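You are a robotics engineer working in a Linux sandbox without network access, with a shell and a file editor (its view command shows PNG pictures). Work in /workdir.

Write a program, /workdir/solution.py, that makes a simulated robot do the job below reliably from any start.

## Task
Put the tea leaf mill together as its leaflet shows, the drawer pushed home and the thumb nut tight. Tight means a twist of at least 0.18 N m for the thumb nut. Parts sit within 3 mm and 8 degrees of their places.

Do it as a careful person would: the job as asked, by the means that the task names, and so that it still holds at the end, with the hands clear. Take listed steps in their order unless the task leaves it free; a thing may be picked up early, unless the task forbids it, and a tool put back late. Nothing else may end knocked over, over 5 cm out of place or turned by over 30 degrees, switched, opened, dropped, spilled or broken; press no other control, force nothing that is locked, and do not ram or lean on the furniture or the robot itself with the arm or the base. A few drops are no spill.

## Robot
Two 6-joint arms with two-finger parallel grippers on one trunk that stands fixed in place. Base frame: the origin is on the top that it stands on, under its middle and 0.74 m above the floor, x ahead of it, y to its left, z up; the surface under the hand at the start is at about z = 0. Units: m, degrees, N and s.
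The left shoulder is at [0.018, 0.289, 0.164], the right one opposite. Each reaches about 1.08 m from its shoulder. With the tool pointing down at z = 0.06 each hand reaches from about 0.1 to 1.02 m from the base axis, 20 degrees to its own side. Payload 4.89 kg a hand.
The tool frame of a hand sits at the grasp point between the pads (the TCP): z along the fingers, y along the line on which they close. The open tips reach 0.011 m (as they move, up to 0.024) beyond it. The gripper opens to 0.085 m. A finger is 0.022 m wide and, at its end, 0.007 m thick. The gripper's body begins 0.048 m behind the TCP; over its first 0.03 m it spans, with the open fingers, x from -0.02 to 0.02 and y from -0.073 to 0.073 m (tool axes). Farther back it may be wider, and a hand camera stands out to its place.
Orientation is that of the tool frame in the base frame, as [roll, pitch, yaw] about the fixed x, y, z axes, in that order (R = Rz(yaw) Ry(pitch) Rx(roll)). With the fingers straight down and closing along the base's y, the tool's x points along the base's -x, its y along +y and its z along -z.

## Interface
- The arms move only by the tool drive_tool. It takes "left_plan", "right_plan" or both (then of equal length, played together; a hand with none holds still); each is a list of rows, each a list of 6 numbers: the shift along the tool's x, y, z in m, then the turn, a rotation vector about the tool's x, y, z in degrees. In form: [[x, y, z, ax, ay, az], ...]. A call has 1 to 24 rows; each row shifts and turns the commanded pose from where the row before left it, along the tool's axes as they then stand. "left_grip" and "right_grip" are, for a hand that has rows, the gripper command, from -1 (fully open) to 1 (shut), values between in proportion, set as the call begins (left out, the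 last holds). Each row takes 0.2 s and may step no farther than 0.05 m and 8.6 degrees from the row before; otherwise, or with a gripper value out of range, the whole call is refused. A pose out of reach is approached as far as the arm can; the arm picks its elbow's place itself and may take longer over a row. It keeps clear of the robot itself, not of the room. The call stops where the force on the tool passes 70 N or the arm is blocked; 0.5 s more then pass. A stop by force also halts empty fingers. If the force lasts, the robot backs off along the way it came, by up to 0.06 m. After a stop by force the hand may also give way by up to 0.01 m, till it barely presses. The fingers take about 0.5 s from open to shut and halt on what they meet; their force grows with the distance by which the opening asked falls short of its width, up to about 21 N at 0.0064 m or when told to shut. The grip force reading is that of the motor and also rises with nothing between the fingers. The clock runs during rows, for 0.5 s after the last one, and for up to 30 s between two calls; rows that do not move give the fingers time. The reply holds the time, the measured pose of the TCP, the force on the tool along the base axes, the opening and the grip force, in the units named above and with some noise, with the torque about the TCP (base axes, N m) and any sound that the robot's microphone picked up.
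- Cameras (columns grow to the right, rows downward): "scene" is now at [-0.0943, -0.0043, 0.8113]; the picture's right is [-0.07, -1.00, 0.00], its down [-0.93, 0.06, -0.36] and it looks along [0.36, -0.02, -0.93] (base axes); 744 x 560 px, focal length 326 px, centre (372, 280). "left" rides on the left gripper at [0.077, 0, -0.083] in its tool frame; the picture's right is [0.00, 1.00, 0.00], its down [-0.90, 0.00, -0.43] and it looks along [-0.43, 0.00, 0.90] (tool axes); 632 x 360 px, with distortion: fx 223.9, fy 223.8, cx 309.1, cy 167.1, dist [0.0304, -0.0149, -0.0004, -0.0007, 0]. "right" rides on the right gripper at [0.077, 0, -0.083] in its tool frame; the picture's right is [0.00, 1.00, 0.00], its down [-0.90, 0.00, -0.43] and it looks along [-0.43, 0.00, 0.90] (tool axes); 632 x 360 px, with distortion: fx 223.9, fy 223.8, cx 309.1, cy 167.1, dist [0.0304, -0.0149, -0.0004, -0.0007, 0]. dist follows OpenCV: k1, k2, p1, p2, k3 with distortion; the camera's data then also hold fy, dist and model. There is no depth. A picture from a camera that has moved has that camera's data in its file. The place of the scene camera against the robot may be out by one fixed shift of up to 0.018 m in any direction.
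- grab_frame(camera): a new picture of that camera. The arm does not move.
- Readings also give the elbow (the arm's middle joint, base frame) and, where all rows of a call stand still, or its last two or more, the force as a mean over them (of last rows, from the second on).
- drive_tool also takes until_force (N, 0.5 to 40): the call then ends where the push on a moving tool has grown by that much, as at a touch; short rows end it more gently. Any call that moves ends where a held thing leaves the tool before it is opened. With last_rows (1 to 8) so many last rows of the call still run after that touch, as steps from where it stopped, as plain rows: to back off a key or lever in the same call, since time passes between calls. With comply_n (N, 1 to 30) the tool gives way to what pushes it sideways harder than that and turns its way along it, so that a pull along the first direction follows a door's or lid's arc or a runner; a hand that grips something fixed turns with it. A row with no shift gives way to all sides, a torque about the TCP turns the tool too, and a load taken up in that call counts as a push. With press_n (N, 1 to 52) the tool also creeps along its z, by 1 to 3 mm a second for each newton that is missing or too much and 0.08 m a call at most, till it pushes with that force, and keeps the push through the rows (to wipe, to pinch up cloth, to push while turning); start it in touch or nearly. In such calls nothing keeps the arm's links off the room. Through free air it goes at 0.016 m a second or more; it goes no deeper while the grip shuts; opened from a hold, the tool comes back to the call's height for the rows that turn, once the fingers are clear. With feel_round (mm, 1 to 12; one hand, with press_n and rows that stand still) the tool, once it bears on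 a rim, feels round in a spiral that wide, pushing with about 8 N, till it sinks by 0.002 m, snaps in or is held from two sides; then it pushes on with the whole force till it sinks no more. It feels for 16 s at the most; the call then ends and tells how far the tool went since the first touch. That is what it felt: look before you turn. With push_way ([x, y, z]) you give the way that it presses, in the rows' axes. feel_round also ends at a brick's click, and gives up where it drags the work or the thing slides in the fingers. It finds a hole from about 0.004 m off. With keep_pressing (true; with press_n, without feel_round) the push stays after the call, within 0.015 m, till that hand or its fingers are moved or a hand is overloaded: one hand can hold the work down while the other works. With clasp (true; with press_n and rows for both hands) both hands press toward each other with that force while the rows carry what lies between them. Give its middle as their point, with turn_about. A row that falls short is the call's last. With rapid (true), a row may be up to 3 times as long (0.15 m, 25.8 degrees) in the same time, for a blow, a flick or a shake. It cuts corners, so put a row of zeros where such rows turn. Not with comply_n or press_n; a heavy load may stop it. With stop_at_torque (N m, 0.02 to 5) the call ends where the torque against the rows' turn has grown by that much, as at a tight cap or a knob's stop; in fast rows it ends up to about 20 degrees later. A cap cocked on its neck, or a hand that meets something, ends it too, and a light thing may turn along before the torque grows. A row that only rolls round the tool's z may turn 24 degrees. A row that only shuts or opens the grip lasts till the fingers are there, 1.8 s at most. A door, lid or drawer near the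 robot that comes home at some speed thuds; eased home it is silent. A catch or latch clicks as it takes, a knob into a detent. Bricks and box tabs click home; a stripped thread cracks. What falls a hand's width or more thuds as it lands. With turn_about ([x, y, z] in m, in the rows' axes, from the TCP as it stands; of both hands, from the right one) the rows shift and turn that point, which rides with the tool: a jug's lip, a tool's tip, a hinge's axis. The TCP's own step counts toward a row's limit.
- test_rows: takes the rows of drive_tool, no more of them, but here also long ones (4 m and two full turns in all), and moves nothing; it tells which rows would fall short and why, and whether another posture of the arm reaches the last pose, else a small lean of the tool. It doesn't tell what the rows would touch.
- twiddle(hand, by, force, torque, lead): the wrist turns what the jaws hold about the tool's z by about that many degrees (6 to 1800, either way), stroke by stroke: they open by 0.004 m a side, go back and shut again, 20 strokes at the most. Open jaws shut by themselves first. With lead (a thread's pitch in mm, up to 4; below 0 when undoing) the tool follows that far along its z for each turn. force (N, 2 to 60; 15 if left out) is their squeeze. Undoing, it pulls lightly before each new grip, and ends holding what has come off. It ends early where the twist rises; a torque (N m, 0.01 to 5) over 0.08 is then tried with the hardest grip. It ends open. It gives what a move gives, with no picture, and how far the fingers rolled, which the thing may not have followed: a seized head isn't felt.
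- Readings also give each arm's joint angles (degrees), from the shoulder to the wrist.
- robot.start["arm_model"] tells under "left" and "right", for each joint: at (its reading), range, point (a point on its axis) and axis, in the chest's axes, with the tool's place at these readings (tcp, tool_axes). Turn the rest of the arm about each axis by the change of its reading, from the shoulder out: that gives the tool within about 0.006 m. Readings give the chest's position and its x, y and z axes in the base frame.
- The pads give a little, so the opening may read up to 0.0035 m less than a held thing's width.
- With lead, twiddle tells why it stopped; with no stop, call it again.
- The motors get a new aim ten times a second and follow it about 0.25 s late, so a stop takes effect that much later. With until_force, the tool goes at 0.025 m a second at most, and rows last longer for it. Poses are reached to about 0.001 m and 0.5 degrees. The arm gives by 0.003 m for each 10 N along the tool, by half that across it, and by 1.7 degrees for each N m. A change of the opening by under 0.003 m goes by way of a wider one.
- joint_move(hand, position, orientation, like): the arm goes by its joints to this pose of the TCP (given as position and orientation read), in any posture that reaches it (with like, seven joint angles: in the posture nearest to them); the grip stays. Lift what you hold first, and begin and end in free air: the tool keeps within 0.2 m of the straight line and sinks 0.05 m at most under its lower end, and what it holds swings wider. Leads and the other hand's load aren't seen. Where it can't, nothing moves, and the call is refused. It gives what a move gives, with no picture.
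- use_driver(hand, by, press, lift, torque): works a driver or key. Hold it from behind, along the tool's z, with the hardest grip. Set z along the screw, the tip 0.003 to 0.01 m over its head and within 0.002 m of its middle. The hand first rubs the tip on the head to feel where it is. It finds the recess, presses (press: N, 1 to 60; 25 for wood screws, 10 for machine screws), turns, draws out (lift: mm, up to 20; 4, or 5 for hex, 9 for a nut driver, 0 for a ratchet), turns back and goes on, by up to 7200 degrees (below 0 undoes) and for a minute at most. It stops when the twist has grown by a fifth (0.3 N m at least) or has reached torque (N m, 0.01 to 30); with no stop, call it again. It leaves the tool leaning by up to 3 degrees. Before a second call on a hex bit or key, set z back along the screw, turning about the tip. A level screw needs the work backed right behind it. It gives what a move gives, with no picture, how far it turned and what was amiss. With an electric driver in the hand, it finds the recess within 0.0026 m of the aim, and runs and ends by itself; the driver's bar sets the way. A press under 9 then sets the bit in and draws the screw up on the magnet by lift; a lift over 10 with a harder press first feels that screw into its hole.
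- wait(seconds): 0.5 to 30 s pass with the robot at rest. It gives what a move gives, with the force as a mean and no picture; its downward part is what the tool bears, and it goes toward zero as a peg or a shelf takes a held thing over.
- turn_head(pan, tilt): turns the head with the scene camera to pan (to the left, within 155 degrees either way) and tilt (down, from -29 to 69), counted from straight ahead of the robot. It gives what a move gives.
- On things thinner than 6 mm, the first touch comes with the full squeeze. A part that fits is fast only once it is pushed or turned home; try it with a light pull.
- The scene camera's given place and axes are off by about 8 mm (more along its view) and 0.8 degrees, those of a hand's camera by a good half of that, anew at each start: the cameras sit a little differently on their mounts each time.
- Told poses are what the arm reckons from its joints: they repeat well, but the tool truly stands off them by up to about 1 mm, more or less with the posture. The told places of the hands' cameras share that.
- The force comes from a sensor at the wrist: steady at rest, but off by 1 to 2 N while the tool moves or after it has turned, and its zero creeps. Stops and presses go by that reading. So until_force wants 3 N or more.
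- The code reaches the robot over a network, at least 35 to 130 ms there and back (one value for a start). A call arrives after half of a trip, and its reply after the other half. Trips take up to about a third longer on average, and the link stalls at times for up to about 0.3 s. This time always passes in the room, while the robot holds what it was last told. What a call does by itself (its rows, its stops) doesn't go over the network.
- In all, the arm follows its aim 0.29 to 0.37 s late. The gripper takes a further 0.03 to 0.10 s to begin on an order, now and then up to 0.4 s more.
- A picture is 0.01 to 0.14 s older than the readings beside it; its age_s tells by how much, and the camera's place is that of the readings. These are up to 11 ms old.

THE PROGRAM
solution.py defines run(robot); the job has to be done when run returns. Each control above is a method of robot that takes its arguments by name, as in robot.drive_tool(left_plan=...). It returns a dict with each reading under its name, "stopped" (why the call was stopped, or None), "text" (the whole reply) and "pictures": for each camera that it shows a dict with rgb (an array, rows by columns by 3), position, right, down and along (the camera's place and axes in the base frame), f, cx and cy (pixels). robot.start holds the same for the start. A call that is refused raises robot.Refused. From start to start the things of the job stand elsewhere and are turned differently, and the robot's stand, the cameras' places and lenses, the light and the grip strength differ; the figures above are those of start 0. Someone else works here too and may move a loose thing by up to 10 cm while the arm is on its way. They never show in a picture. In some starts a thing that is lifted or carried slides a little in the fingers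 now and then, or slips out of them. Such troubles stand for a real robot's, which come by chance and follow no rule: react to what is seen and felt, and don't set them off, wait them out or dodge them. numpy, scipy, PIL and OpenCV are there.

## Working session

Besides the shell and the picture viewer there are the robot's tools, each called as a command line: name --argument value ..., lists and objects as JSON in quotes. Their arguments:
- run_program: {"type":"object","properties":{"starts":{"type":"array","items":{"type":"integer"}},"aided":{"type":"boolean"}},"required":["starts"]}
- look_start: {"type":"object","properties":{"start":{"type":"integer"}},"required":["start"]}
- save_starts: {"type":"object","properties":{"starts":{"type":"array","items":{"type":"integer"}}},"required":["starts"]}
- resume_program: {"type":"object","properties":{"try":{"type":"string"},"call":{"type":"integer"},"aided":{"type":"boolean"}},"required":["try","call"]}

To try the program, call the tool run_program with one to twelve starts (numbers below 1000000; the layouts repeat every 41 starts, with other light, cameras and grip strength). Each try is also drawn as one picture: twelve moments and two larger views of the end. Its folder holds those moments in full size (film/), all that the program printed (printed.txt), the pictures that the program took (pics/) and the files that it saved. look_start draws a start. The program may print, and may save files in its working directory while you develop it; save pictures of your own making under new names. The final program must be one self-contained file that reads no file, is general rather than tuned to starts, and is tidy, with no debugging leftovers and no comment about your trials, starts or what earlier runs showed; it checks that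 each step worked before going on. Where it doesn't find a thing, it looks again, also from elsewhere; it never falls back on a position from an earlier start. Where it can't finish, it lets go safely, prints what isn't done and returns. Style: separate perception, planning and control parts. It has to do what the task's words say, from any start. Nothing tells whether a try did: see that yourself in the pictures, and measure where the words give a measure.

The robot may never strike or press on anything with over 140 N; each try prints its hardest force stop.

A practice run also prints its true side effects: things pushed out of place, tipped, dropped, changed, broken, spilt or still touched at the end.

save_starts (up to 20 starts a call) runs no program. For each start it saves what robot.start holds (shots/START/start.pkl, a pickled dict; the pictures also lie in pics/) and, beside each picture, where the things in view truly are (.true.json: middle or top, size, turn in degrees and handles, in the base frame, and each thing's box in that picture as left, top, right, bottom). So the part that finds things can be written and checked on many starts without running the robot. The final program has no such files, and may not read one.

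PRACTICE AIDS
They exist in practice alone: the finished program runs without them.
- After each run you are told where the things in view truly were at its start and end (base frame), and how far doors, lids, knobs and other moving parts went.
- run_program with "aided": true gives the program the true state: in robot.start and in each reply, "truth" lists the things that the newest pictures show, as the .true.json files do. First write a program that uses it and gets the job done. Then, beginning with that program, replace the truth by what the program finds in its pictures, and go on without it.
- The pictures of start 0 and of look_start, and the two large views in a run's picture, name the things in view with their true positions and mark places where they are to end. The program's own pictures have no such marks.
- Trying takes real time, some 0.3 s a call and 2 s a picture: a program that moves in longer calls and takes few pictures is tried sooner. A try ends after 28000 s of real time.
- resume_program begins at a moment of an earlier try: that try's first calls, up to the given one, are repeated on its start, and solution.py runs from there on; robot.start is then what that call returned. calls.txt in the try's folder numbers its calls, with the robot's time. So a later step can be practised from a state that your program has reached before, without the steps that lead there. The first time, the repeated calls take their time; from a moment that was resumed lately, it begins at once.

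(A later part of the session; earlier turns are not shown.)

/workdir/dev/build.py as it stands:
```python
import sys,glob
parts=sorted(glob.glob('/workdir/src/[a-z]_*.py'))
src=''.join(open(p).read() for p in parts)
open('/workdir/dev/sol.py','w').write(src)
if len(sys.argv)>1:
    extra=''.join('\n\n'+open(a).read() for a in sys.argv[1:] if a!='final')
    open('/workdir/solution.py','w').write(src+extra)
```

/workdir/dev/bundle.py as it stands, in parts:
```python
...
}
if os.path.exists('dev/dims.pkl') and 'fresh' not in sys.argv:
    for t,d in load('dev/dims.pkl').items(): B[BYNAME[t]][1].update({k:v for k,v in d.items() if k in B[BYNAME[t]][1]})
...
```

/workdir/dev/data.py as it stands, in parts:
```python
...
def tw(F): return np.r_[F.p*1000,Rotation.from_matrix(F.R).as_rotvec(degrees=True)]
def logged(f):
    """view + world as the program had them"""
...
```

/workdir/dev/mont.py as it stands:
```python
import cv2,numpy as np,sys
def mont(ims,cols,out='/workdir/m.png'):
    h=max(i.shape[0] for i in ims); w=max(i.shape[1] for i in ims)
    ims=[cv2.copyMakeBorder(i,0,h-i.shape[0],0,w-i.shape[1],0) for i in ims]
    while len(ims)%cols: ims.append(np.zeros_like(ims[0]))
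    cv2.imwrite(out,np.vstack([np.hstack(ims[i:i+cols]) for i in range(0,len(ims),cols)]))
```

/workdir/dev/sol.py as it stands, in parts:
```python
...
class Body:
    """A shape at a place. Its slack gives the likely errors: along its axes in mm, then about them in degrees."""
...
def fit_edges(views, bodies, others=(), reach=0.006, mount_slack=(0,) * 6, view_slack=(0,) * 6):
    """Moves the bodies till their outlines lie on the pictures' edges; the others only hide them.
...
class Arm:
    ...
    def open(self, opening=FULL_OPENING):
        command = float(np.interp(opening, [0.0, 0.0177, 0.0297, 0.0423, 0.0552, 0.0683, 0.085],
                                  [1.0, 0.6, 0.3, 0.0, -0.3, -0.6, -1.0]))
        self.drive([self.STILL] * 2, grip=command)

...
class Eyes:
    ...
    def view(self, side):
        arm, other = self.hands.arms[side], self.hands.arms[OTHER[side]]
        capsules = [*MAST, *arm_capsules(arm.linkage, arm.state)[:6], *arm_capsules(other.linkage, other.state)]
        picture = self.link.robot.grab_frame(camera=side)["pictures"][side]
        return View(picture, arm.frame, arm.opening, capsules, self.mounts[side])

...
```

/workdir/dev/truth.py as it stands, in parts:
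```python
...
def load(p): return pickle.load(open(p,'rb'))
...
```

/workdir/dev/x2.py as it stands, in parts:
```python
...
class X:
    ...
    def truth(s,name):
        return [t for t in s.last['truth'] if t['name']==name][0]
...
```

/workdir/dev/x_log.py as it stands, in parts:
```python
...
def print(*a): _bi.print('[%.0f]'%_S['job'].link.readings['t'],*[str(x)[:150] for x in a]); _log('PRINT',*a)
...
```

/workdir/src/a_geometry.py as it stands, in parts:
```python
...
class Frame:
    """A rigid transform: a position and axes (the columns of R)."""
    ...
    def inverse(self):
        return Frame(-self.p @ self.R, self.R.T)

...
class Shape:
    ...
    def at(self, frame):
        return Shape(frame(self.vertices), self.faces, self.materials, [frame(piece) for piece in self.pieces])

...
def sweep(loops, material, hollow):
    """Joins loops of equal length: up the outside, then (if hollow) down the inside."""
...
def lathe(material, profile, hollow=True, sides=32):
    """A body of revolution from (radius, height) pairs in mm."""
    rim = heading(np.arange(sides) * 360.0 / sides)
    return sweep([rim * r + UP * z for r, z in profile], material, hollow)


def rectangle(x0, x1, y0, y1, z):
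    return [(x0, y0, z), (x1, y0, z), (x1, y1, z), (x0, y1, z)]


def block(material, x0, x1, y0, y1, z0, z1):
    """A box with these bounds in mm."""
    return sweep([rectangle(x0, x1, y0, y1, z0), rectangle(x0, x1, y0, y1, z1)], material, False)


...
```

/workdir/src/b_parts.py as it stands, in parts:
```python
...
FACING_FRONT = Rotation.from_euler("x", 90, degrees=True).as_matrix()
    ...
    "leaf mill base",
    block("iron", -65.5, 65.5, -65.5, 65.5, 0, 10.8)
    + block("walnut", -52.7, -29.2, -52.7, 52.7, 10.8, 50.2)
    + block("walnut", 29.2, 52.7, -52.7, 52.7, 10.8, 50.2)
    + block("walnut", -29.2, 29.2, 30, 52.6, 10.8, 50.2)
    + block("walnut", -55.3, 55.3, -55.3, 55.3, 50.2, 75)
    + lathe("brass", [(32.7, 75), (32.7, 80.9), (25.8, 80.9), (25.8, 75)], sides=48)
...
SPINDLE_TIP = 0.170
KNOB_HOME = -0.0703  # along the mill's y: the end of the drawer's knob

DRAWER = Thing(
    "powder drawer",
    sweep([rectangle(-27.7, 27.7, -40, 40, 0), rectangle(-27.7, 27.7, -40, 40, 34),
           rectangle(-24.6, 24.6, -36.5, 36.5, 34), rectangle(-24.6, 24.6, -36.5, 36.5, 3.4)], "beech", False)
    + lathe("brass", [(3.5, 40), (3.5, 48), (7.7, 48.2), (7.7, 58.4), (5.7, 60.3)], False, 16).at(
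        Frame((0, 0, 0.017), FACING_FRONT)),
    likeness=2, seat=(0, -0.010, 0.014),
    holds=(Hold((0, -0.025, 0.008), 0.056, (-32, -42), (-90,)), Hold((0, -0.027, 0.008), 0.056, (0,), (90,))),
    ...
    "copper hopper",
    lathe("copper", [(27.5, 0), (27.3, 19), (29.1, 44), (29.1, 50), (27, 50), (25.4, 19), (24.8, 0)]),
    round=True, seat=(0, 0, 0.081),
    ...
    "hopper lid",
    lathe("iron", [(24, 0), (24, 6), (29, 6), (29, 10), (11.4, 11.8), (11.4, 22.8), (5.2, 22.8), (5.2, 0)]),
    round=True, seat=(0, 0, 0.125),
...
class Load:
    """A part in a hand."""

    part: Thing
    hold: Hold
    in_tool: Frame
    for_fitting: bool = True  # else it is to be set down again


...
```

```bash
cd /workdir; for d in runs/017*; do echo == $d; cut -c1-230 $d/log.txt | head -75; done | head -170
```

```text
== runs/017_start0
>> survey
  #1 t1.4 drive_tool r 3 rows  [513.6, -326.7, 440.2, -0.1, -0.0] F [0.0, -0.1, -0.2] M [0.01, 0.0, 0.0] o 0.0851  
  #2 t3.2 drive_tool l 5 rows  [547.5, 122.0, 439.9, 0.0, 0.1] F [-0.3, -0.2, -0.5] M [-0.01, -0.05, -0.01] o 0.0851  
  #3 t5.4 drive_tool l 7 rows  [380.2, 250.7, 490.1, 0.1, 20.1] F [0.7, 0.4, 0.6] M [-0.08, 0.14, -0.02] o 0.0851  
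  #4 picture v001 left
  #5 t7.6 drive_tool r 6 rows  [379.7, -250.1, 489.9, -0.2, 20.0] F [0.2, -0.1, -0.5] M [0.01, -0.01, 0.0] o 0.0851  
  #6 picture v002 right
  #7 t10.1 drive_tool l 7 rows  [334.8, 250.2, 490.2, -0.1, -20.0] F [-0.5, -0.5, -1.0] M [0.07, -0.04, -0.03] o 0.0851  
  #8 picture v003 left
  #9 t12.2 drive_tool r 6 rows  [334.7, -250.4, 489.9, 0.1, -19.9] F [0.4, -0.1, 0.2] M [0.01, 0.02, 0.0] o 0.0851  
  #10 picture v004 right
     LEAFLET [481.7, 17.0, 0.0, 0.0, 0.0, -0.3] [1.3, -4.3, 0.0, 0.0, 0.0, 1.7] wall 0.5511994414435405 [[-0.063, -0.657], [0.718, 0.554]]
     shown: lid c0.90 s0.96 v1.0 e[-0.8, 12.6] | cone c0.72 s0.82 v1.0 e[0.2, 6.6] | nut c1.00 s0.97 v1.0 e[-0.3, 9.7] ; missing ['base', 'drawer', 'hopper', 'ring', 'crank']
     shown: lid c0.99 s0.93 v0.9 e[-7.8, -5.0] | cone c1.00 s0.95 v0.9 e[-8.2, 0.3] | nut c0.90 s0.94 v0.8 e[-8.3, -2.8] ; missing ['base', 'drawer', 'hopper', 'ring', 'crank']
     shown: base c0.54 s0.85 v1.0 e[-5.0, 2.5] y-90.6 | drawer c0.97 s0.82 v0.9 e[0.4, 3.4] y1.5 | hopper c0.84 s0.73 v1.0 e[-3.7, 6.9] | lid c0.89 s0.90 v1.0 e[-5.2, 8.7] | ring c0.88 s0.73 v1.0 e[-4.6, 3.0] | crank c0.78 s0.89 v
     shown: base c0.56 s0.83 v1.0 e[-4.8, -3.8] y-90.1 | drawer c0.99 s0.83 v1.0 e[-7.3, -0.1] y0.6 | hopper c0.78 s0.83 v1.0 e[-8.1, -4.6] | lid c0.92 s0.92 v1.0 e[-2.1, -4.4] | ring c0.87 s0.77 v1.0 e[-6.7, 3.6] | crank c0.93 s0
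>> calibrate right
  #11 t23.1 drive_tool r 11 rows  [190.8, -7.4, 239.4, -6.9, 24.0] F [0.2, 0.0, -0.8] M [-0.03, -0.01, 0.0] o 0.0851  
  #12 picture v005 right
     shown: base c0.65 s0.84 v1.0 e[-2.9, -3.2] y-89.9 | hopper c0.91 s0.78 v0.5 e[-7.1, -9.7] | lid c0.98 s0.74 v1.0 e[-2.0, -7.5] | ring c0.85 s0.70 v1.0 e[-5.7, 2.3] | crank c0.63 s0.91 v1.0 e[-4.2, -7.6] y0.5 | cone c0.98 s0.8
  #13 t27.0 drive_tool r 13 rows  [220.9, -78.7, 281.2, 82.8, 24.1] F [-2.5, -0.5, 0.1] M [0.04, -0.38, -0.16] o 0.0851  
  #14 picture v006 right
     shown: base c0.61 s0.72 v1.0 e[2.0, -3.1] y-90.2 | drawer c0.99 s0.68 v1.0 e[1.2, -1.4] y-0.3 | ring c0.86 s0.63 v1.0 e[2.6, -0.0] | cone c1.00 s0.74 v1.0 e[6.9, -1.3] | nut c0.82 s0.94 v1.0 e[6.5, -5.7] ; missing []
  #15 t31.5 drive_tool r 13 rows  [269.2, -14.6, 240.2, 172.9, 24.0] F [-3.8, -1.3, 1.1] M [0.16, -0.65, -0.1] o 0.0851  
  #16 picture v007 right
     shown: base c0.62 s0.78 v1.0 e[1.0, 2.7] y-90.2 | drawer c0.98 s0.76 v1.0 e[1.3, 6.4] y0.5 | hopper c0.84 s0.79 v1.0 e[3.0, -1.5] | ring c0.76 s0.72 v1.0 e[2.5, 7.5] | crank c0.74 s0.74 v1.0 e[4.5, 0.6] y1.2 ; missing []
  #17 t34.5 drive_tool l 6 rows  [423.0, 378.8, 450.0, 15.1, -0.3] F [-1.7, 0.0, 0.2] M [-0.02, -0.24, -0.01] o 0.0851  
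  #18 t40.1 drive_tool r 24 rows  [247.1, 35.6, 269.3, -17.4, 23.8] F [0.6, 0.2, -0.7] M [-0.06, 0.06, -0.02] o 0.0851  
  #19 t43.1 drive_tool r 11 rows  [239.1, 56.6, 281.4, -96.9, 23.8] F [2.9, 0.8, -1.4] M [-0.2, 0.45, -0.17] o 0.0851  
  #20 picture v008 right
     shown: base c0.53 s0.81 v1.0 e[-4.2, 2.1] y-90.2 | hopper c0.82 s0.99 v1.0 e[-6.0, 0.4] | lid c0.91 s0.73 v1.0 e[-0.4, 3.0] | crank c0.85 s0.81 v0.8 e[-3.0, 2.9] y0.7 | nut c1.00 s0.86 v1.0 e[-0.9, 4.9] ; missing []
     shown: base c0.65 s0.85 v1.0 e[-2.9, -3.2] y-89.9 | hopper c0.82 s0.82 v0.5 e[-5.2, -8.3] | lid c0.97 s0.72 v1.0 e[-2.0, -6.9] | ring c0.83 s0.70 v1.0 e[-5.4, 2.3] | crank c0.63 s0.92 v1.0 e[-4.3, -7.7] y0.5 | cone c0.98 s0.8
     shown: base c0.61 s0.72 v1.0 e[2.0, -3.1] y-90.2 | drawer c0.99 s0.67 v1.0 e[1.5, -0.4] y0.2 | ring c0.86 s0.61 v1.0 e[2.7, -0.0] | cone c1.00 s0.74 v1.0 e[6.9, -1.3] | nut c0.82 s0.94 v1.0 e[6.5, -5.7] ; missing []
     shown: base c0.62 s0.78 v1.0 e[1.0, 2.7] y-90.2 | drawer c0.97 s0.76 v1.0 e[1.3, 6.5] y0.5 | hopper c0.84 s0.78 v1.0 e[3.0, -1.4] | ring c0.76 s0.72 v1.0 e[2.4, 7.4] | crank c0.74 s0.76 v1.0 e[4.6, 0.4] y1.2 ; missing []
     shown: base c0.53 s0.82 v1.0 e[-4.2, 2.2] y-90.2 | hopper c0.83 s1.00 v1.0 e[-6.0, 0.4] | lid c0.91 s0.73 v1.0 e[-0.3, 3.1] | crank c0.84 s0.82 v0.8 e[-2.9, 2.9] y0.7 | nut c1.00 s0.86 v1.0 e[-0.9, 4.9] ; missing []
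     shown: base c0.64 s0.79 v1.0 e[-0.8, -0.4] y-89.8 | hopper c0.90 s0.76 v0.5 e[0.4, -1.9] | lid c0.95 s0.76 v1.0 e[1.9, -0.5] | ring c0.84 s0.68 v1.0 e[-1.7, 2.6] | crank c0.63 s0.91 v1.0 e[1.6, -0.9] y1.1 | cone c0.94 s0.85 v
     shown: base c0.65 s0.73 v1.0 e[-1.1, -0.6] y-89.9 | drawer c0.98 s0.67 v1.0 e[0.6, 3.7] y1.7 | ring c0.86 s0.58 v1.0 e[-1.7, 4.8] | cone c1.00 s0.66 v1.0 e[0.8, 3.3] | nut c0.81 s0.93 v1.0 e[0.8, 1.3] ; missing []
     shown: base c0.68 s0.79 v1.0 e[-0.7, -0.3] y-90.0 | drawer c0.97 s0.68 v1.0 e[-3.0, 0.8] y0.2 | hopper c0.83 s0.86 v1.0 e[-0.7, -3.0] | ring c0.86 s0.74 v1.0 e[-2.9, 1.7] | crank c0.82 s0.73 v1.0 e[1.9, -1.3] y1.2 ; missing [
     shown: base c0.59 s0.80 v1.0 e[-1.1, -0.9] y-90.0 | hopper c0.81 s0.87 v1.0 e[-0.7, -4.2] | lid c0.91 s0.70 v1.0 e[1.8, -0.9] | crank c0.87 s0.86 v0.8 e[0.9, -1.4] y0.4 | nut c1.00 s0.86 v1.0 e[0.7, 0.3] ; missing []
     shown: base c0.64 s0.80 v1.0 e[-0.7, -0.3] y-89.8 | hopper c0.90 s0.78 v0.5 e[0.4, -2.1] | lid c0.94 s0.77 v1.0 e[1.4, -0.4] | ring c0.83 s0.68 v1.0 e[-2.0, 2.1] | crank c0.63 s0.93 v1.0 e[1.5, -1.0] y1.0 | cone c0.94 s0.88 v
     shown: base c0.65 s0.72 v1.0 e[-1.1, -0.6] y-89.9 | drawer c0.99 s0.73 v1.0 e[-2.0, 1.7] y-0.3 | ring c0.86 s0.60 v1.0 e[-1.8, 4.0] | cone c1.00 s0.67 v1.0 e[0.7, 2.8] | nut c0.81 s0.93 v1.0 e[0.9, 1.1] ; missing []
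     shown: base c0.68 s0.78 v1.0 e[-0.6, -0.4] y-90.0 | drawer c0.97 s0.69 v1.0 e[-2.9, 0.6] y0.6 | hopper c0.82 s0.85 v1.0 e[-0.4, -2.8] | ring c0.88 s0.74 v1.0 e[-2.7, 1.9] | crank c0.82 s0.72 v1.0 e[1.9, -1.2] y1.2 ; missing [
     shown: base c0.59 s0.80 v1.0 e[-1.1, -0.8] y-90.0 | hopper c0.81 s0.86 v1.0 e[-0.6, -3.6] | lid c0.90 s0.71 v1.0 e[1.5, -0.1] | crank c0.87 s0.82 v0.8 e[0.8, -0.6] y0.4 | nut c1.00 s0.86 v1.0 e[0.5, 0.6] ; missing []
     shown: base c0.64 s0.80 v1.0 e[-0.8, -0.3] y-89.9 | hopper c0.89 s0.78 v0.5 e[0.4, -2.1] | lid c0.95 s0.77 v1.0 e[1.3, -0.4] | ring c0.84 s0.68 v1.0 e[-2.0, 2.1] | crank c0.63 s0.91 v1.0 e[1.4, -1.0] y1.0 | cone c0.94 s0.88 v
     shown: base c0.65 s0.72 v1.0 e[-1.1, -0.6] y-89.9 | drawer c0.99 s0.75 v1.0 e[-1.9, 1.7] y-0.3 | ring c0.86 s0.60 v1.0 e[-1.7, 3.9] | cone c1.00 s0.64 v1.0 e[0.7, 2.8] | nut c0.81 s0.91 v1.0 e[0.9, 1.0] ; missing []
     shown: base c0.68 s0.78 v1.0 e[-0.6, -0.4] y-90.0 | drawer c0.97 s0.67 v1.0 e[-2.8, 0.6] y0.5 | hopper c0.83 s0.84 v1.0 e[-0.5, -2.7] | ring c0.88 s0.74 v1.0 e[-2.7, 1.9] | crank c0.82 s0.74 v1.0 e[1.9, -1.2] y1.2 ; missing [
     shown: base c0.59 s0.80 v1.0 e[-1.1, -0.8] y-90.0 | hopper c0.81 s0.86 v1.0 e[-0.6, -3.5] | lid c0.90 s0.70 v1.0 e[1.4, -0.2] | crank c0.87 s0.83 v0.8 e[0.8, -0.6] y0.4 | nut c1.00 s0.86 v1.0 e[0.4, 0.6] ; missing []
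     MOUNT [1.8, -0.4, 9.0, -0.3, 0.4, -0.0]
>> find_front 
     front None ['', '0:0.7/0.04', '', '']
  #21 t61.3 drive_tool r 18 rows  [161.0, -64.8, 242.2, 37.7, 30.8] F [-1.5, 0.1, 0.0] M [-0.02, -0.2, -0.07] o 0.0851  
  #22 picture v009 right
     shown: base c0.63 s0.71 v1.0 e[-0.8, -0.4] y-89.9 | drawer c0.98 s0.67 v1.0 e[-2.0, -0.2] y0.9 | lid c0.95 s0.86 v1.0 e[2.4, -0.5] | ring c0.82 s0.56 v1.0 e[-0.1, 3.7] | nut c0.83 s0.86 v1.0 e[1.6, 0.0] ; missing []
     front None ['', '0:0.7/0.04', '', '', '0:1.9/0.04']
  #23 t64.6 drive_tool r 7 rows  [184.3, -1.6, 255.9, -6.8, 18.9] F [0.2, 0.2, -0.4] M [-0.06, 0.01, -0.01] o 0.0851  
  #24 picture v010 right
     shown: base c0.66 s0.80 v1.0 e[-0.4, -0.4] y-89.9 | hopper c0.92 s0.78 v0.9 e[0.5, -2.0] | lid c0.94 s0.78 v1.0 e[1.7, -0.5] | ring c0.80 s0.73 v1.0 e[-1.8, 2.0] | crank c0.67 s0.94 v1.0 e[1.5, -1.0] y1.0 | cone c0.96 s0.71 v
     front None ['', '0:0.7/0.04', '', '', '0:1.9/0.04', '']
  #25 t70.8 drive_tool r 24 rows  [325.7, -18.0, 242.0, 173.0, 30.8] F [-3.7, -0.9, 1.3] M [0.09, -0.63, -0.09] o 0.0851  
  #26 picture v011 right
     shown: base c0.68 s0.83 v1.0 e[-2.2, -0.5] y-90.1 | drawer c0.95 s0.65 v1.0 e[-3.6, 0.6] y0.9 | hopper c0.78 s0.86 v1.0 e[-0.9, -2.7] | ring c0.89 s0.74 v1.0 e[-3.2, 1.7] | crank c0.80 s0.88 v1.0 e[2.0, -0.8] y1.6 ; missing [
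     front 1 ['', '0:0.7/0.04', '', '', '0:1.9/0.04', '', '1:1.1/0.73 2:1.0/0.16']
     front 1 ['', '0:0.7/0.04', '', '', '0:1.9/0.04', '', '1:1.1/0.73 2:1.0/0.16']
     front 1 ['', '0:0.7/0.04', '', '', '0:1.9/0.04', '', '1:1.1/0.73 2:1.0/0.16']
     front 1 ['', '0:0.7/0.04', '', '', '0:1.9/0.04', '', '1:1.1/0.73 2:1.0/0.16']
     front 1 ['', '0:0.7/0.04', '', '', '0:1.9/0.04', '', '1:1.1/0.73 2:1.0/0.16']
     front 1 ['', '0:0.7/0.04', '', '', '0:1.9/0.04', '', '1:1.1/0.73 2:1.0/0.16']
     front 1 ['', '0:0.7/0.04', '', '', '0:1.9/0.04', '', '1:1.1/0.73 2:1.0/0.16']
>> take right [104.0, 224.0, 30.0, 19.0, -42.0] score -0.006 powder drawer
  #27 t77.3 drive_tool r 23 rows  [679.8, -286.3, 450.0, 0.2, -0.1] F [-0.2, 0.6, -0.2] M [-0.1, -0.03, -0.01] o 0.0851  
  #28 t80.3 drive_tool l 11 rows  [528.9, -6.2, 449.8, -30.1, -0.1] F [2.5, -0.7, -0.1] M [0.09, 0.31, -0.02] o 0.0851  
  #29 t84.2 drive_tool r 14 rows  [282.6, -298.6, 147.5, 17.1, -0.0] F [-0.5, 0.1, 0.2] M [0.0, -0.07, 0.01] o 0.0851  
  #30 t88.2 drive_tool r 16 rows  [400.5, 261.6, 151.6, 22.1, -0.0] F [-0.9, -0.4, 0.0] M [0.06, -0.15, 0.01] o 0.0851  
  #31 t90.6 drive_tool r 8 rows  [148.1, 239.1, 139.7, 18.9, -42.0] F [0.3, -0.6, 0.2] M [0.11, -0.03, -0.05] o 0.0851  
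  #32 t91.8 drive_tool r 2 rows {'right_grip': -0.88} [148.0, 239.2, 139.6, 18.9, -42.0] F [0.2, -0.4, 0.2] M [0.09, -0.03, -0.03] o 0.08  
== runs/017_start17
>> survey
  #1 t1.5 drive_tool r 4 rows  [493.5, -266.2, 439.8, 0.0, 0.0] F [-0.1, -0.1, 0.0] M [0.0, -0.02, -0.01] o 0.0852  
  #2 t2.8 drive_tool l 3 rows  [542.0, 145.2, 439.9, 0.0, -0.0] F [0.4, 0.3, -0.2] M [-0.05, 0.05, -0.02] o 0.0852  
  #3 t4.7 drive_tool l 6 rows  [379.9, 250.0, 489.6, -0.3, 20.1] F [2.2, -0.7, 1.1] M [0.1, 0.31, 0.02] o 0.0852  
  #4 picture v001 left
  #5 t6.5 drive_tool r 5 rows  [380.5, -250.1, 490.4, -0.1, 20.2] F [1.0, 0.0, 0.4] M [0.0, 0.21, 0.0] o 0.0852  
  #6 picture v002 right
  #7 t8.7 drive_tool l 7 rows  [335.1, 250.5, 490.6, 0.2, -20.0] F [-1.1, 0.3, -0.8] M [-0.04, -0.11, 0.01] o 0.0852  
  #8 picture v003 left
  #9 t10.9 drive_tool r 7 rows  [335.0, -250.3, 490.9, 0.2, -19.9] F [0.1, 0.6, 0.6] M [-0.08, -0.05, 0.02] o 0.0852  
  #10 picture v004 right
     LEAFLET [460.2, -65.6, 0.0, 0.0, 0.0, -1.6] [6.5, 6.3, 0.0, 0.0, 0.0, 0.4] wall 0.52 [[-0.058, -0.692], [0.734, 0.496]]
     shown: hopper c0.95 s0.93 v1.0 e[7.1, 0.3] | lid c0.78 s0.98 v0.9 e[5.8, -0.1] | crank c0.75 s1.00 v0.4 e[0.7, 10.8] y-10.0 | cone c0.62 s0.80 v1.0 e[6.2, 0.6] ; missing ['base', 'drawer', 'ring', 'nut']
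     shown: drawer c0.92 s0.60 v1.0 e[560.1, -636.0] y-41.2 | hopper c0.86 s0.83 v0.9 e[-3.5, 0.6] | lid c0.93 s0.88 v1.0 e[-7.2, 2.6] | cone c0.93 s0.82 v1.0 e[-5.6, 1.1] ; missing ['base', 'ring', 'nut']
     shown: base c0.66 s0.91 v1.0 e[3.5, -0.1] y-89.8 | hopper c0.59 s0.88 v0.6 e[2.3, 0.8] | lid c0.81 s0.99 v1.0 e[3.1, 2.9] | ring c0.97 s0.63 v1.0 e[4.7, -0.3] | crank c0.79 s0.96 v1.0 e[4.3, 0.5] y0.1 | cone c0.70 s0.84 v1.0 
     shown: base c0.63 s0.87 v1.0 e[-5.1, 0.0] y-90.1 | hopper c0.88 s0.92 v0.6 e[-4.6, -0.2] | lid c0.93 s0.97 v1.0 e[-9.0, 0.5] | ring c0.87 s0.79 v1.0 e[-4.6, 0.1] | crank c0.76 s0.74 v1.0 e[-0.9, 2.7] y0.3 | cone c1.00 s0.97 v
>> calibrate right
  #11 t19.6 drive_tool r 10 rows  [159.1, -61.6, 240.4, 10.5, 23.7] F [0.1, -0.1, 0.3] M [0.0, 0.07, 0.03] o 0.0852  
  #12 picture v005 right
     shown: base c0.49 s0.88 v1.0 e[-4.9, 0.4] y-89.7 | hopper c0.81 s0.86 v0.8 e[-5.3, -1.0] | lid c0.74 s0.93 v1.0 e[-9.2, 2.8] | ring c0.74 s0.80 v1.0 e[-4.2, -0.6] | crank c0.69 s0.94 v1.0 e[-6.9, 0.1] y0.5 | nut c0.85 s0.94 v
  #13 t23.9 drive_tool r 13 rows  [210.5, -121.5, 280.9, 100.8, 24.1] F [-4.4, 2.9, -0.6] M [-0.43, -0.52, -0.28] o 0.0852  
  #14 picture v006 right
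     shown: base c0.64 s0.87 v1.0 e[1.1, -5.7] y-89.8 | hopper c0.86 s0.82 v1.0 e[0.1, -5.7] | ring c0.80 s0.63 v1.0 e[0.9, -10.2] | cone c0.93 s0.74 v1.0 e[-0.4, -5.3] ; missing []
  #15 t27.7 drive_tool r 13 rows  [236.3, -48.2, 239.9, 190.9, 24.0] F [-6.3, 3.0, -1.2] M [-0.49, -0.72, 0.18] o 0.0852  
  #16 picture v007 right
     shown: base c0.66 s0.83 v1.0 e[4.7, 1.2] y-89.9 | nut c0.89 s0.94 v1.0 e[1.6, 0.2] ; missing []
  #17 t34.1 drive_tool r 24 rows  [200.1, -6.0, 269.1, 0.4, 23.9] F [0.9, 0.1, 0.6] M [-0.03, 0.22, -0.01] o 0.0852  
  #18 t37.0 drive_tool r 11 rows  [184.8, 11.9, 281.5, -79.2, 23.9] F [4.3, -1.7, 1.7] M [0.37, 0.6, -0.16] o 0.0852  
  #19 picture v008 right
     shown: base c0.50 s0.85 v1.0 e[-0.3, 6.6] y-90.1 | hopper c0.89 s0.87 v0.9 e[0.2, 4.3] | lid c0.56 s0.91 v1.0 e[-5.0, 12.4] | crank c0.77 s0.96 v1.0 e[-2.6, 7.6] y0.2 | nut c0.91 s0.91 v1.0 e[-4.4, 14.3] ; missing []
     shown: base c0.48 s0.90 v1.0 e[-4.8, 0.4] y-89.7 | hopper c0.81 s0.83 v0.8 e[-5.0, -0.8] | lid c0.75 s0.90 v1.0 e[-9.2, 5.0] | ring c0.75 s0.86 v1.0 e[-3.4, -3.0] | crank c0.69 s0.96 v1.0 e[-6.9, 0.3] y0.4 | nut c0.88 s0.96 v
     shown: base c0.64 s0.88 v1.0 e[1.1, -5.6] y-89.8 | hopper c0.86 s0.81 v1.0 e[0.0, -5.7] | ring c0.81 s0.66 v1.0 e[1.1, -11.5] | cone c0.93 s0.74 v1.0 e[0.2, -5.7] ; missing []
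     shown: base c0.66 s0.83 v1.0 e[4.7, 1.2] y-89.9 | nut c0.89 s0.94 v1.0 e[1.6, 0.2] ; missing []
     shown: base c0.50 s0.86 v1.0 e[-0.3, 6.6] y-90.1 | hopper c0.88 s0.87 v0.9 e[0.3, 4.4] | lid c0.56 s0.93 v1.0 e[-5.2, 12.7] | crank c0.77 s0.96 v1.0 e[-2.7, 7.6] y0.1 | nut c0.91 s0.91 v1.0 e[-4.4, 14.3] ; missing []
     shown: base c0.52 s0.85 v1.0 e[0.6, 0.9] y-89.3 | hopper c0.82 s0.96 v0.8 e[-0.4, 1.3] | lid c0.83 s0.91 v1.0 e[2.6, 1.2] | ring c0.80 s0.78 v1.0 e[-0.7, 3.7] | crank c0.72 s0.95 v1.0 e[2.0, 0.2] y0.6 | cone c0.84 s0.81 v1.0 
     shown: base c0.65 s0.84 v1.0 e[0.4, 0.3] y-89.2 | hopper c0.90 s0.84 v1.0 e[1.4, 2.0] | ring c0.86 s0.69 v1.0 e[-0.8, 3.3] | cone c0.99 s0.79 v1.0 e[-0.1, 2.5] ; missing []
     shown: base c0.69 s0.85 v1.0 e[0.5, 1.0] y-89.2 | nut c0.90 s0.91 v1.0 e[2.7, -1.4] ; missing []
     shown: base c0.53 s0.85 v1.0 e[0.4, 0.4] y-89.3 | hopper c0.90 s0.86 v0.9 e[1.5, 2.5] | lid c0.66 s0.96 v1.0 e[3.1, 0.2] | crank c0.78 s0.92 v1.0 e[2.3, 0.0] y0.8 | nut c0.92 s0.91 v1.0 e[2.2, 0.2] ; missing []
     shown: base c0.53 s0.84 v1.0 e[0.6, 1.0] y-89.3 | hopper c0.83 s0.98 v0.7 e[-0.1, 1.3] | lid c0.82 s0.93 v1.0 e[3.2, 0.7] | ring c0.80 s0.79 v1.0 e[-0.8, 3.5] | crank c0.71 s0.94 v1.0 e[2.3, 0.0] y0.7 | cone c0.84 s0.81 v1.0 
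     shown: base c0.65 s0.84 v1.0 e[0.4, 0.3] y-89.2 | hopper c0.90 s0.84 v1.0 e[1.6, 2.1] | ring c0.86 s0.69 v1.0 e[-0.7, 3.8] | cone c0.99 s0.79 v1.0 e[0.2, 3.1] ; missing []
     shown: base c0.69 s0.84 v1.0 e[0.6, 0.9] y-89.3 | nut c0.90 s0.91 v1.0 e[2.6, -1.1] ; missing []
     shown: base c0.53 s0.86 v1.0 e[0.4, 0.4] y-89.3 | hopper c0.90 s0.86 v0.9 e[1.3, 2.5] | lid c0.66 s0.96 v1.0 e[3.2, -0.3] | crank c0.78 s0.92 v1.0 e[2.4, -0.2] y0.9 | nut c0.92 s0.86 v1.0 e[2.3, -0.2] ; missing []
     shown: base c0.53 s0.85 v1.0 e[0.6, 1.0] y-89.3 | hopper c0.83 s0.96 v0.7 e[-0.1, 1.4] | lid c0.81 s0.90 v1.0 e[3.3, 0.6] | ring c0.81 s0.77 v1.0 e[-0.7, 3.5] | crank c0.71 s0.95 v1.0 e[2.3, 0.0] y0.7 | cone c0.85 s0.81 v1.0 
     shown: base c0.65 s0.84 v1.0 e[0.4, 0.3] y-89.2 | hopper c0.90 s0.82 v1.0 e[1.7, 2.2] | ring c0.86 s0.69 v1.0 e[-0.5, 4.1] | cone c0.99 s0.79 v1.0 e[0.2, 3.1] ; missing []
     shown: base c0.69 s0.84 v1.0 e[0.6, 0.9] y-89.3 | nut c0.90 s0.91 v1.0 e[2.6, -1.1] ; missing []
     shown: base c0.53 s0.86 v1.0 e[0.4, 0.4] y-89.3 | hopper c0.89 s0.88 v0.9 e[1.3, 2.5] | lid c0.66 s0.96 v1.0 e[3.3, -0.4] | crank c0.79 s0.92 v1.0 e[2.4, -0.2] y0.9 | nut c0.93 s0.87 v1.0 e[2.3, -0.2] ; missing []
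     MOUNT [-1.2, -0.1, -2.5, -0.8, 0.3, -0.5]
>> find_front 
     front 1 ['3:0.7/0.09', '0:0.7/0.10', '', '2:0.7/0.05 3:0.7/0.22']
     front 1 ['3:0.7/0.09', '0:0.7/0.10', '', '2:0.7/0.05 3:0.7/0.22']
     front 1 ['3:0.7/0.09', '0:0.7/0.10', '', '2:0.7/0.05 3:0.7/0.22']
     front 1 ['3:0.7/0.09', '0:0.7/0.10', '', '2:0.7/0.05 3:0.7/0.22']
     front 1 ['3:0.7/0.09', '0:0.7/0.10', '', '2:0.7/0.05 3:0.7/0.22']
     front 1 ['3:0.7/0.09', '0:0.7/0.10', '', '2:0.7/0.05 3:0.7/0.22']
     front 1 ['3:0.7/0.09', '0:0.7/0.10', '', '2:0.7/0.05 3:0.7/0.22']
     front 1 ['3:0.7/0.09', '0:0.7/0.10', '', '2:0.7/0.05 3:0.7/0.22']
     front 1 ['3:0.7/0.09', '0:0.7/0.10', '', '2:0.7/0.05 3:0.7/0.22']
     front 1 ['3:0.7/0.09', '0:0.7/0.10', '', '2:0.7/0.05 3:0.7/0.22']
>> take right [805.0, -531.0, 31.0, -94.0, -32.0] score 0.015 powder drawer
  #20 t50.6 drive_tool r 2 rows  [184.5, 11.4, 289.8, -79.2, 23.9] F [4.0, -2.2, 0.9] M [0.37, 0.56, -0.14] o 0.0852  
  #21 t55.9 drive_tool r 23 rows  [803.4, -567.5, 290.1, -94.2, -31.8] F [3.4, 0.0, 0.4] M [0.0, 0.23, 0.28] o 0.0852  
  #22 t57.1 drive_tool r 3 rows  [801.4, -567.9, 225.4, -94.1, -32.0] F [3.7, 0.1, 0.5] M [0.01, 0.28, 0.28] o 0.0852  
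  #23 t58.4 drive_tool r 2 rows {'right_grip': -0.88} [801.4, -567.9, 225.5, -94.1, -32.0] F [3.3, 0.4, 0.8] M [-0.03, 0.27, 0.27] o 0.08  
  #24 picture v009 right
     shown: lid c0.72 s0.92 v1.0 e[1.6, -1.9] ; missing []
  #25 t59.7 drive_tool r 2 rows {'right_grip': -0.88} [801.5, -567.9, 225.5, -94.1, -32.0] F [3.4, 0.2, 0.8] M [-0.02, 0.28, 0.27] o 0.08  
  #26 t60.6 drive_tool r 1 rows  [801.4, -567.9, 225.5, -94.1, -32.0] F [3.3, 0.0, 0.8] M [0.01, 0.26, 0.26] o 0.08  
PRINT Setback: the powder drawer is not where it was
>> get_clear
>> seek powder drawer
  #27 t64.2 drive_tool r 14 rows  [772.5, -502.5, 268.3, 0.1, 9.2] F [0.4, 0.4, 0.2] M [-0.06, 0.09, -0.03] o 0.08  
  #28 picture v010 right
     shown:  ; missing ['drawer']
  #29 t68.5 drive_tool r 16 rows  [823.5, -530.4, 268.1, 120.0, 8.8] F [-4.9, 2.2, -1.0] M [-0.39, -0.61, -0.11] o 0.08  
  #30 picture v011 right
== runs/017_start25
>> survey
  #1 t1.6 drive_tool r 4 rows  [512.7, -227.0, 440.6, -0.1, 0.3] F [-0.5, -0.7, -0.4] M [0.1, -0.07, 0.0] o 0.0851  
  #2 t3.3 drive_tool l 5 rows  [519.3, 211.9, 439.9, -0.0, -0.1] F [0.0, 0.0, -0.7] M [0.01, 0.01, 0.0] o 0.0851  
  #3 t5.0 drive_tool l 5 rows  [380.2, 250.2, 490.6, -0.0, 19.9] F [0.5, -0.4, 0.6] M [0.05, 0.04, 0.03] o 0.0851  
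  #4 picture v001 left
  #5 t6.9 drive_tool r 5 rows  [380.6, -249.6, 489.9, -0.2, 20.0] F [-1.8, -1.2, 0.4] M [0.18, -0.24, 0.07] o 0.0851  
  #6 picture v002 right
  #7 t9.2 drive_tool l 7 rows  [334.4, 249.8, 489.6, -0.1, -19.9] F [-0.1, 0.0, -0.5] M [0.03, 0.08, 0.0] o 0.0851  
  #8 picture v003 left
  #9 t11.6 drive_tool r 7 rows  [335.3, -250.1, 489.9, 0.1, -19.8] F [1.7, -0.3, -1.0] M [0.02, 0.28, -0.05] o 0.0851  
  #10 picture v004 right
     LEAFLET [477.5, -93.1, 0.0, 0.0, 0.0, -2.1] [7.9, -0.2, 0.0, 0.0, 0.0, -0.1] wall 0.6017008578980835 [[-0.058, -0.596], [0.734, 0.605]]
     shown: hopper c0.94 s0.75 v1.0 e[-6.3, 1.3] | cone c0.76 s0.79 v1.0 e[-3.0, -2.6] ; missing ['base', 'drawer', 'lid', 'ring', 'crank', 'nut']
     shown: hopper c0.78 s0.69 v1.0 e[-2.2, 4.1] | cone c0.94 s0.74 v1.0 e[0.9, 4.4] ; missing ['base', 'drawer', 'lid', 'ring', 'crank', 'nut']
     shown: base c0.59 s0.87 v1.0 e[-7.1, -5.7] y-90.0 | drawer c0.96 s0.73 v1.0 e[-4.9, -2.3] y1.3 | hopper c0.80 s0.85 v0.7 e[-3.8, -2.3] | lid c0.71 s0.87 v1.0 e[-7.7, -2.1] | ring c0.81 s0.66 v1.0 e[-6.4, -4.0] | crank c0.83 s
     shown: base c0.55 s0.90 v1.0 e[-1.2, 3.4] y-89.9 | drawer c0.99 s0.62 v1.0 e[-0.4, 4.9] y0.0 | hopper c0.49 s0.84 v0.5 e[-0.6, 3.3] | lid c0.90 s0.88 v1.0 e[-1.8, 3.9] | ring c0.87 s0.69 v1.0 e[-1.3, 3.0] | crank c0.79 s0.89 
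>> calibrate right
```

```bash
cd /workdir; cp -r src src_017; python3 - <<'E'
import pickle
for k,v in pickle.load(open('dev/dims.pkl','rb')).items(): print(k,{a:round(float(b),1) for a,b in v.items()})
p='src/b_parts.py'; s=open(p).read()
old=s[s.index('    sweep([rectangle(-27.7'):s.index('    likeness=2, seat')]
new='''    sweep([rectangle(-27.9, 27.9, -40.3, 34.5, 0), rectangle(-27.9, 27.9, -40.3, 34.5, 34),
           rectangle(-24.7, 24.7, -36.8, 31.8, 34), rectangle(-24.7, 24.7, -36.8, 31.8, 3.1)], "beech", False)
    + (sweep([rectangle(-25.9, 25.9, -14.9, 14.9, -40.5), rectangle(-27.9, 27.9, -17, 17, -34.5)], "beech", False)
       + lathe("brass", [(3.7, 40.3), (3.7, 48.1), (7.8, 48.5), (7.8, 58.7), (5.9, 60.8)], False, 16)
       ).at(Frame((0, 0, 0.017), FACING_FRONT)),
'''
s=s.replace(old,new).replace('KNOB_HOME = -0.0703','KNOB_HOME = -0.0705')
s=s.replace('''    block("iron", -65.5, 65.5, -65.5, 65.5, 0, 10.8)
    + block("walnut", -52.7, -29.2, -52.7, 52.7, 10.8, 50.2)
    + block("walnut", 29.2, 52.7, -52.7, 52.7, 10.8, 50.2)
    + block("walnut", -29.2, 29.2, 30, 52.6, 10.8, 50.2)
    + block("walnut", -55.3, 55.3, -55.3, 55.3, 50.2, 75)''','''    block("iron", -65.4, 65.4, -65.4, 65.4, 0, 11.2)
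    + block("walnut", -52.7, -29.3, -52.7, 52.7, 11.2, 50.4)
    + block("walnut", 29.3, 52.7, -52.7, 52.7, 11.2, 50.4)
    + block("walnut", -29.3, 29.3, 31, 52.6, 11.2, 50.4)
    + block("walnut", -55.3, 55.3, -55.3, 55.3, 50.4, 75)''')
s=s.replace('[(27.5, 0), (27.3, 19), (29.1, 44), (29.1, 50), (27, 50), (25.4, 19), (24.8, 0)]','[(27.6, 0), (27, 19), (28.4, 44), (29.2, 50), (27, 50), (25.4, 19), (24.8, 0)]')
s=s.replace('[(24, 0), (24, 6), (29, 6)','[(23.5, 0), (23.5, 6), (29, 6)')
s=s.replace('''    in_tool: Frame
    for_fitting: bool = True  # else it is to be set down again
''','''    in_tool: Frame  # as it was last seen
    for_fitting: bool = True  # else it is to be set down again
    taken: Frame = None  # how it sat in the hand when the fingers shut, or after it slid
''')
open(p,'w').write(s)
E
grep -n "load:" runs/017*/log.txt | cut -c1-220 | awk 'NR%3==0' | head -24
```

```text
leaf mill base {'p': 65.4, 'pz': 11.2, 'b': 52.7, 's': 29.3, 'bz': 50.4, 't': 55.3, 'tz': 75.0, 'ro': 32.7, 'ri': 25.8, 'rz': 80.9, 'sr': 5.0, 'sz': 147.5, 'q': 3.5, 'qz': 158.0, 'th': 1.8, 'tip': 170.0}
powder drawer {'a': 27.9, 'b': 40.3, 'e': 34.5, 'z': 34.0, 'ai': 24.7, 'bj': 31.8, 'bf': 36.8, 'f': 3.1, 'na': 25.9, 'nz': 14.8, 'n': 40.6, 'r1': 3.7, 'k1': 48.1, 'r2': 7.8, 'k2': 48.5, 'k3': 58.7, 'r3': 5.9, 'k4': 60.8, 'kz': 17.3}
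burr cone {'r0': 15.9, 'r1': 16.3, 'z1': 9.6, 'r2': 10.1, 'z': 26.0, 'h': 5.1, 'h2': 5.3}
burr ring {'r': 23.7, 'z': 20.0, 'h': 19.8, 'h2': 22.4}
copper hopper {'r0': 27.6, 'r1': 26.9, 'r2': 28.3, 'r3': 29.2, 'z': 50.0, 'h3': 27.0, 'h1': 25.4, 'h0': 24.9}
hopper lid {'r0': 23.4, 'z0': 6.2, 'r': 29.0, 'z1': 10.1, 'b': 11.4, 'z2': 11.7, 'z': 22.8, 'h': 5.2}
mill crank {'a': 9.4, 'z': 11.0, 'h': 4.4, 'e': 76.0, 'w': 5.4, 'z0': 1.3, 'z1': 3.9, 'k0': 8.0, 'kz0': 6.2, 'k1': 10.7, 'kz1': 15.9, 'kz2': 30.3, 'k2': 8.1, 'kz3': 35.0, 'kx': 72.0}
thumb nut {'r0': 7.0, 'z0': 4.0, 'r': 14.1, 'z1': 13.2, 'r2': 13.1, 'z': 15.0, 'h': 3.1}
runs/017_start0/log.txt:102:     load: s0.69 n620 [-0.6, 0.2, -0.0, -0.4, 0.0, -0.0] s0.67 n621 [-0.5, -0.1, 0.1, -1.0, 0.0, 0.0] true [0.7, 37.4, -8.3] tilt 51
runs/017_start0/log.txt:119:     load: s0.77 n619 [0.7, -0.1, 0.0, 0.3, -0.0, 0.2] s0.77 n624 [0.7, -0.2, 0.4, -0.1, -0.0, 0.2] true [2.8, 2.2, -1.5] tilt 0
runs/017_start0/log.txt:138:     load: s0.72 n625 [-0.5, 0.4, -0.0, -0.3, -0.0, -0.0] s0.65 n619 [-0.5, 0.0, -0.9, -0.6, -0.0, -0.0] true [0.9, 36.6, -8.8] tilt 50
runs/017_start0/log.txt:155:     load: s0.77 n622 [0.2, -0.5, -0.0, 0.0, 0.0, 0.1] s0.72 n623 [0.2, -0.7, -0.3, -2.2, 0.0, 0.2] true [2.3, 1.5, -2.1] tilt 0
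runs/017_start0/log.txt:174:     load: s0.75 n620 [0.2, 0.1, -0.0, -0.5, 0.0, -0.0] s0.74 n617 [0.2, 0.1, -0.2, -0.3, 0.0, -0.1] true [1.6, 37.3, -8.1] tilt 51
runs/017_start0/log.txt:191:     load: s0.80 n620 [0.3, 0.1, -0.0, 0.4, 0.0, 0.1] s0.75 n621 [0.3, -0.2, 0.0, -2.7, 0.0, 0.2] true [2.3, 1.7, -2.4] tilt 0
runs/017_start17/log.txt:101:     load: s0.71 n542 [0.4, 1.2, 0.0, 3.5, -0.0, -0.3] s0.87 n548 [0.4, 0.5, 1.9, 0.5, -0.0, -0.2] true [-0.2, 1.5, -0.3] tilt 0
runs/017_start17/log.txt:117:     load: s0.85 n543 [-0.6, -0.1, -0.0, -0.6, -0.0, -0.1] s0.87 n542 [-0.6, -0.1, 0.0, -0.7, -0.0, -0.1] true [-1.0, 0.9, -3.2] tilt 1
runs/017_start17/log.txt:138:     load: s0.83 n543 [0.1, -0.1, 0.0, 0.5, -0.0, -0.1] s0.85 n543 [0.1, -0.2, 0.3, 0.2, -0.0, -0.1] true [-0.4, 1.2, -2.3] tilt 1
runs/017_start17/log.txt:159:     load: s0.84 n545 [0.3, -0.4, -0.0, -0.6, -0.0, -0.1] s0.85 n544 [0.3, -0.5, -0.0, -0.6, -0.0, -0.1] true [-0.2, 1.2, -2.3] tilt 1
runs/017_start17/log.txt:180:     load: s0.84 n544 [0.2, -0.2, -0.0, -0.8, -0.0, -0.1] s0.86 n546 [0.2, -0.3, 0.1, -1.0, -0.0, -0.1] true [-0.9, 1.6, -3.1] tilt 2
runs/017_start17/log.txt:201:     load: s0.83 n543 [-0.2, -0.1, -0.0, 0.1, -0.0, -0.1] s0.83 n547 [-0.2, -0.1, -0.0, 0.1, -0.0, -0.1] true [-0.6, 1.8, -2.0] tilt 1
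runs/017_start17/log.txt:222:     load: s0.81 n544 [-0.1, 0.3, 0.0, 0.1, -0.0, -0.1] s0.84 n546 [-0.1, 0.3, 0.1, -0.1, -0.0, -0.1] true [-0.3, 1.3, -2.6] tilt 1
runs/017_start17/log.txt:243:     load: s0.84 n545 [0.3, 0.1, -0.0, -0.0, -0.0, -0.1] s0.83 n549 [0.3, 0.2, -0.1, 0.1, -0.0, -0.1] true [-0.8, 1.4, -2.6] tilt 1
runs/017_start17/log.txt:264:     load: s0.80 n546 [-0.1, 0.1, 0.0, 0.1, -0.0, -0.1] s0.84 n544 [-0.1, -0.1, 0.2, -0.2, -0.0, -0.1] true [-1.0, 1.4, -2.4] tilt 1
runs/017_start17/log.txt:285:     load: s0.82 n546 [0.3, -0.0, -0.0, 0.3, -0.0, -0.2] s0.82 n545 [0.3, -0.1, 0.0, 0.2, -0.0, -0.2] true [-1.0, 1.9, -2.9] tilt 1
```

```bash
cd /workdir; ls runs/010_start17/*.pkl runs/012_start16/*.pkl | xargs -n1 basename | tr '\n' ' '; echo; python3 dev/build.py; cat > dev/t_hold.py <<'E'
from data import *
def apparent(view,part,in_tool,width):
    place=view.hand*in_tool
    pivot=np.abs(view.hand.R[:,1]@place.R)
    (b,),_=fit_edges([view],[Body(part.shape,place,(*(5-3*pivot),*(5*pivot[:2]),0 if part.round else 2))],reach=0.005)
    return b
for r in sorted(glob.glob('runs/017_*')):
    fs=sorted(glob.glob(r+'/v*.pkl'))
    for f,g in zip(fs,fs[1:]+fs[-1:]):
        d=load(f)
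        if d['load'] or load(g)['load']:
            v,W=logged(f)
            if DRAWER not in v.inview or v.raw[DRAWER]['tilt']>10: continue
            T=v.hand.inverse()*v.truth[DRAWER]
            if not d['load']: prior=T
            b=apparent(v,DRAWER,prior,0.056)
            print(f[9:],d['step'],'held' if d['load'] else 'down','z%.0f'%(v.hand.p[2]*1e3),'s%.2f'%b.support,'app-true',tw(v.truth[DRAWER].inverse()*b.place).round(1),'tilt',v.raw[DRAWER]['tilt'],'true-prior',tw(prior.inverse()*T).round(1)[:3])
        if int(f[-7:-4])>30: break
E
python3 dev/t_hold.py
```

```text
010_start17 lid_done.pkl 010_start17 lid_down.pkl 010_start17 lid_held.pkl 010_start17 lid_hover0.pkl 010_start17 lid_in.pkl 010_start17 lid_over.pkl 010_start17 nut_done.pkl 010_start17 nut_down.pkl 010_start17 nut_held.pkl 010_start17 nut_hover0.pkl 010_start17 nut_in.pkl 010_start17 nut_over.pkl cone_done.pkl cone_down.pkl cone_held.pkl cone_hover0.pkl cone_in.pkl cone_over.pkl pper_done.pkl pper_down.pkl pper_held.pkl pper_hover0.pkl pper_in.pkl pper_over.pkl rank_done.pkl rank_down.pkl rank_held.pkl rank_hover0.pkl rank_in.pkl rank_over.pkl ring_done.pkl ring_down.pkl ring_held.pkl ring_hover0.pkl ring_in.pkl ring_over.pkl drawer_done.pkl drawer_down.pkl drawer_front.pkl drawer_half.pkl drawer_held.pkl drawer_hover.pkl drawer_over.pkl drawer_push0.pkl drawer_push3.pkl drawer_push5.pkl spindle.pkl 
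start0/v013.pkl take down z67 s0.87 app-true [-1.6 -0.6  1.8 -0.3 -0.   0.4] tilt 0 true-prior [0. 0. 0.]
start0/v014.pkl take held z140 s0.42 app-true [  0.2  33.3 -38.8   2.5   0.1   0.6] tilt 0 true-prior [ -0.6 -33.   36.4]
start0/v015.pkl slide_in held z225 s0.34 app-true [  1.3  28.9 -35.4  -0.3   0.1   0.5] tilt 0 true-prior [ -0.1 -32.9  37. ]
start0/v017.pkl slide_in held z224 s0.34 app-true [  0.6  31.1 -33.9   3.3   0.2   0.8] tilt 0 true-prior [  0.2 -32.3  36.6]
start0/v019.pkl slide_in held z225 s0.33 app-true [  1.   31.  -35.2  -0.2   0.1   0.7] tilt 0 true-prior [  0.1 -31.9  36.8]
start0/v021.pkl slide_in held z226 s0.28 app-true [  1.4  31.  -35.2   1.6   0.    0.6] tilt 1 true-prior [ -0.  -32.2  36.7]
start0/v023.pkl slide_in held z225 s0.32 app-true [  0.8  31.  -33.9   2.3  -0.3   0.7] tilt 1 true-prior [  0.3 -32.4  35.8]
start0/v025.pkl slide_in held z226 s0.31 app-true [  1.2  31.8 -34.6   4.2  -0.1   0.7] tilt 0 true-prior [  0.  -32.3  36.2]
start0/v027.pkl slide_in held z225 s0.32 app-true [  1.2  31.3 -34.9   0.3  -0.1   0.8] tilt 0 true-prior [ -0.3 -32.5  36.5]
start0/v029.pkl slide_in held z225 s0.32 app-true [  1.3  31.2 -35.5  -3.1  -0.    0.8] tilt 0 true-prior [  0.1 -32.   35.9]
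start0/v031.pkl slide_in held z225 s0.33 app-true [  1.2  29.2 -34.    0.5   0.1   0.7] tilt 0 true-prior [ -0.1 -32.5  35.8]
start17/v015.pkl take down z72 s0.94 app-true [ 0.7 -0.5  1.5 -0.1 -0.   0.4] tilt 0 true-prior [0. 0. 0.]
start17/v016.pkl take held z225 s0.40 app-true [ -1.4  26.3 -40.4   7.4   0.2  -0.3] tilt 0 true-prior [  1.8 -26.7  40.5]
start17/v017.pkl slide_in held z223 s0.46 app-true [ -0.3  25.  -37.7   7.5   0.   -0.4] tilt 0 true-prior [  1.5 -27.2  41.1]
start17/v018.pkl slide_in held z45 s0.47 app-true [ -0.8  23.9 -37.    7.1   0.2   0.2] tilt 0 true-prior [  1.8 -26.7  40.8]
start17/v019.pkl slide_in held z45 s0.42 app-true [ -1.2  27.  -36.8   4.3   0.2  -0.3] tilt 1 true-prior [  1.8 -27.   39.6]
start17/v020.pkl slide_in held z225 s0.48 app-true [ -0.7  23.7 -36.9   6.8  -0.   -0.2] tilt 1 true-prior [  1.6 -26.6  39.7]
start17/v021.pkl slide_in held z45 s0.46 app-true [ -1.7  24.7 -37.1   7.8   0.4   0.2] tilt 0 true-prior [  2.5 -26.6  40.5]
start17/v022.pkl slide_in held z44 s0.50 app-true [ -1.   26.3 -36.8   6.5   0.1  -0.2] tilt 1 true-prior [  2.1 -26.6  40.5]
start17/v023.pkl slide_in held z225 s0.49 app-true [ -0.9  23.3 -37.3   6.4   0.1  -0.2] tilt 2 true-prior [  1.8 -26.6  40. ]
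start17/v024.pkl slide_in held z44 s0.45 app-true [ -0.8  24.8 -37.2   7.5   0.4  -0.3] tilt 0 true-prior [  1.4 -27.2  41. ]
start17/v025.pkl slide_in held z46 s0.50 app-true [ -1.3  26.2 -38.    5.1   0.4   0.3] tilt 1 true-prior [  2.2 -26.6  40.5]
start17/v026.pkl slide_in held z225 s0.47 app-true [ -0.   23.2 -36.6   6.7  -0.3  -0.2] tilt 1 true-prior [  1.3 -26.4  39.4]
start17/v027.pkl slide_in held z44 s0.45 app-true [ -0.9  24.2 -37.2   6.8  -0.    0.2] tilt 1 true-prior [  1.9 -27.1  40.9]
start17/v028.pkl slide_in held z46 s0.46 app-true [ -0.5  25.5 -36.6   5.   -0.    0.1] tilt 2 true-prior [  1.8 -26.   39.7]
start17/v029.pkl slide_in held z225 s0.46 app-true [ -1.2  23.3 -37.4   6.8   0.2   0.3] tilt 1 true-prior [  2.2 -25.9  40.2]
start17/v030.pkl slide_in held z44 s0.47 app-true [ -0.8  25.2 -37.3   7.6   0.2  -0.2] tilt 0 true-prior [  1.7 -27.4  40.7]
start17/v031.pkl slide_in held z45 s0.40 app-true [ -1.3  26.2 -37.3   5.5   0.3  -0.1] tilt 1 true-prior [  1.9 -26.2  40.7]
start25/v010.pkl take down z61 s0.83 app-true [-0.9  0.9  1.3 -0.2 -0.   0.3] tilt 0 true-prior [0. 0. 0.]
start25/v011.pkl take held z225 s0.16 app-true [  2.5 -35.7 -29.1   3.    0.3  -0.4] tilt 0 true-prior [-2.2 38.  32. ]
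```

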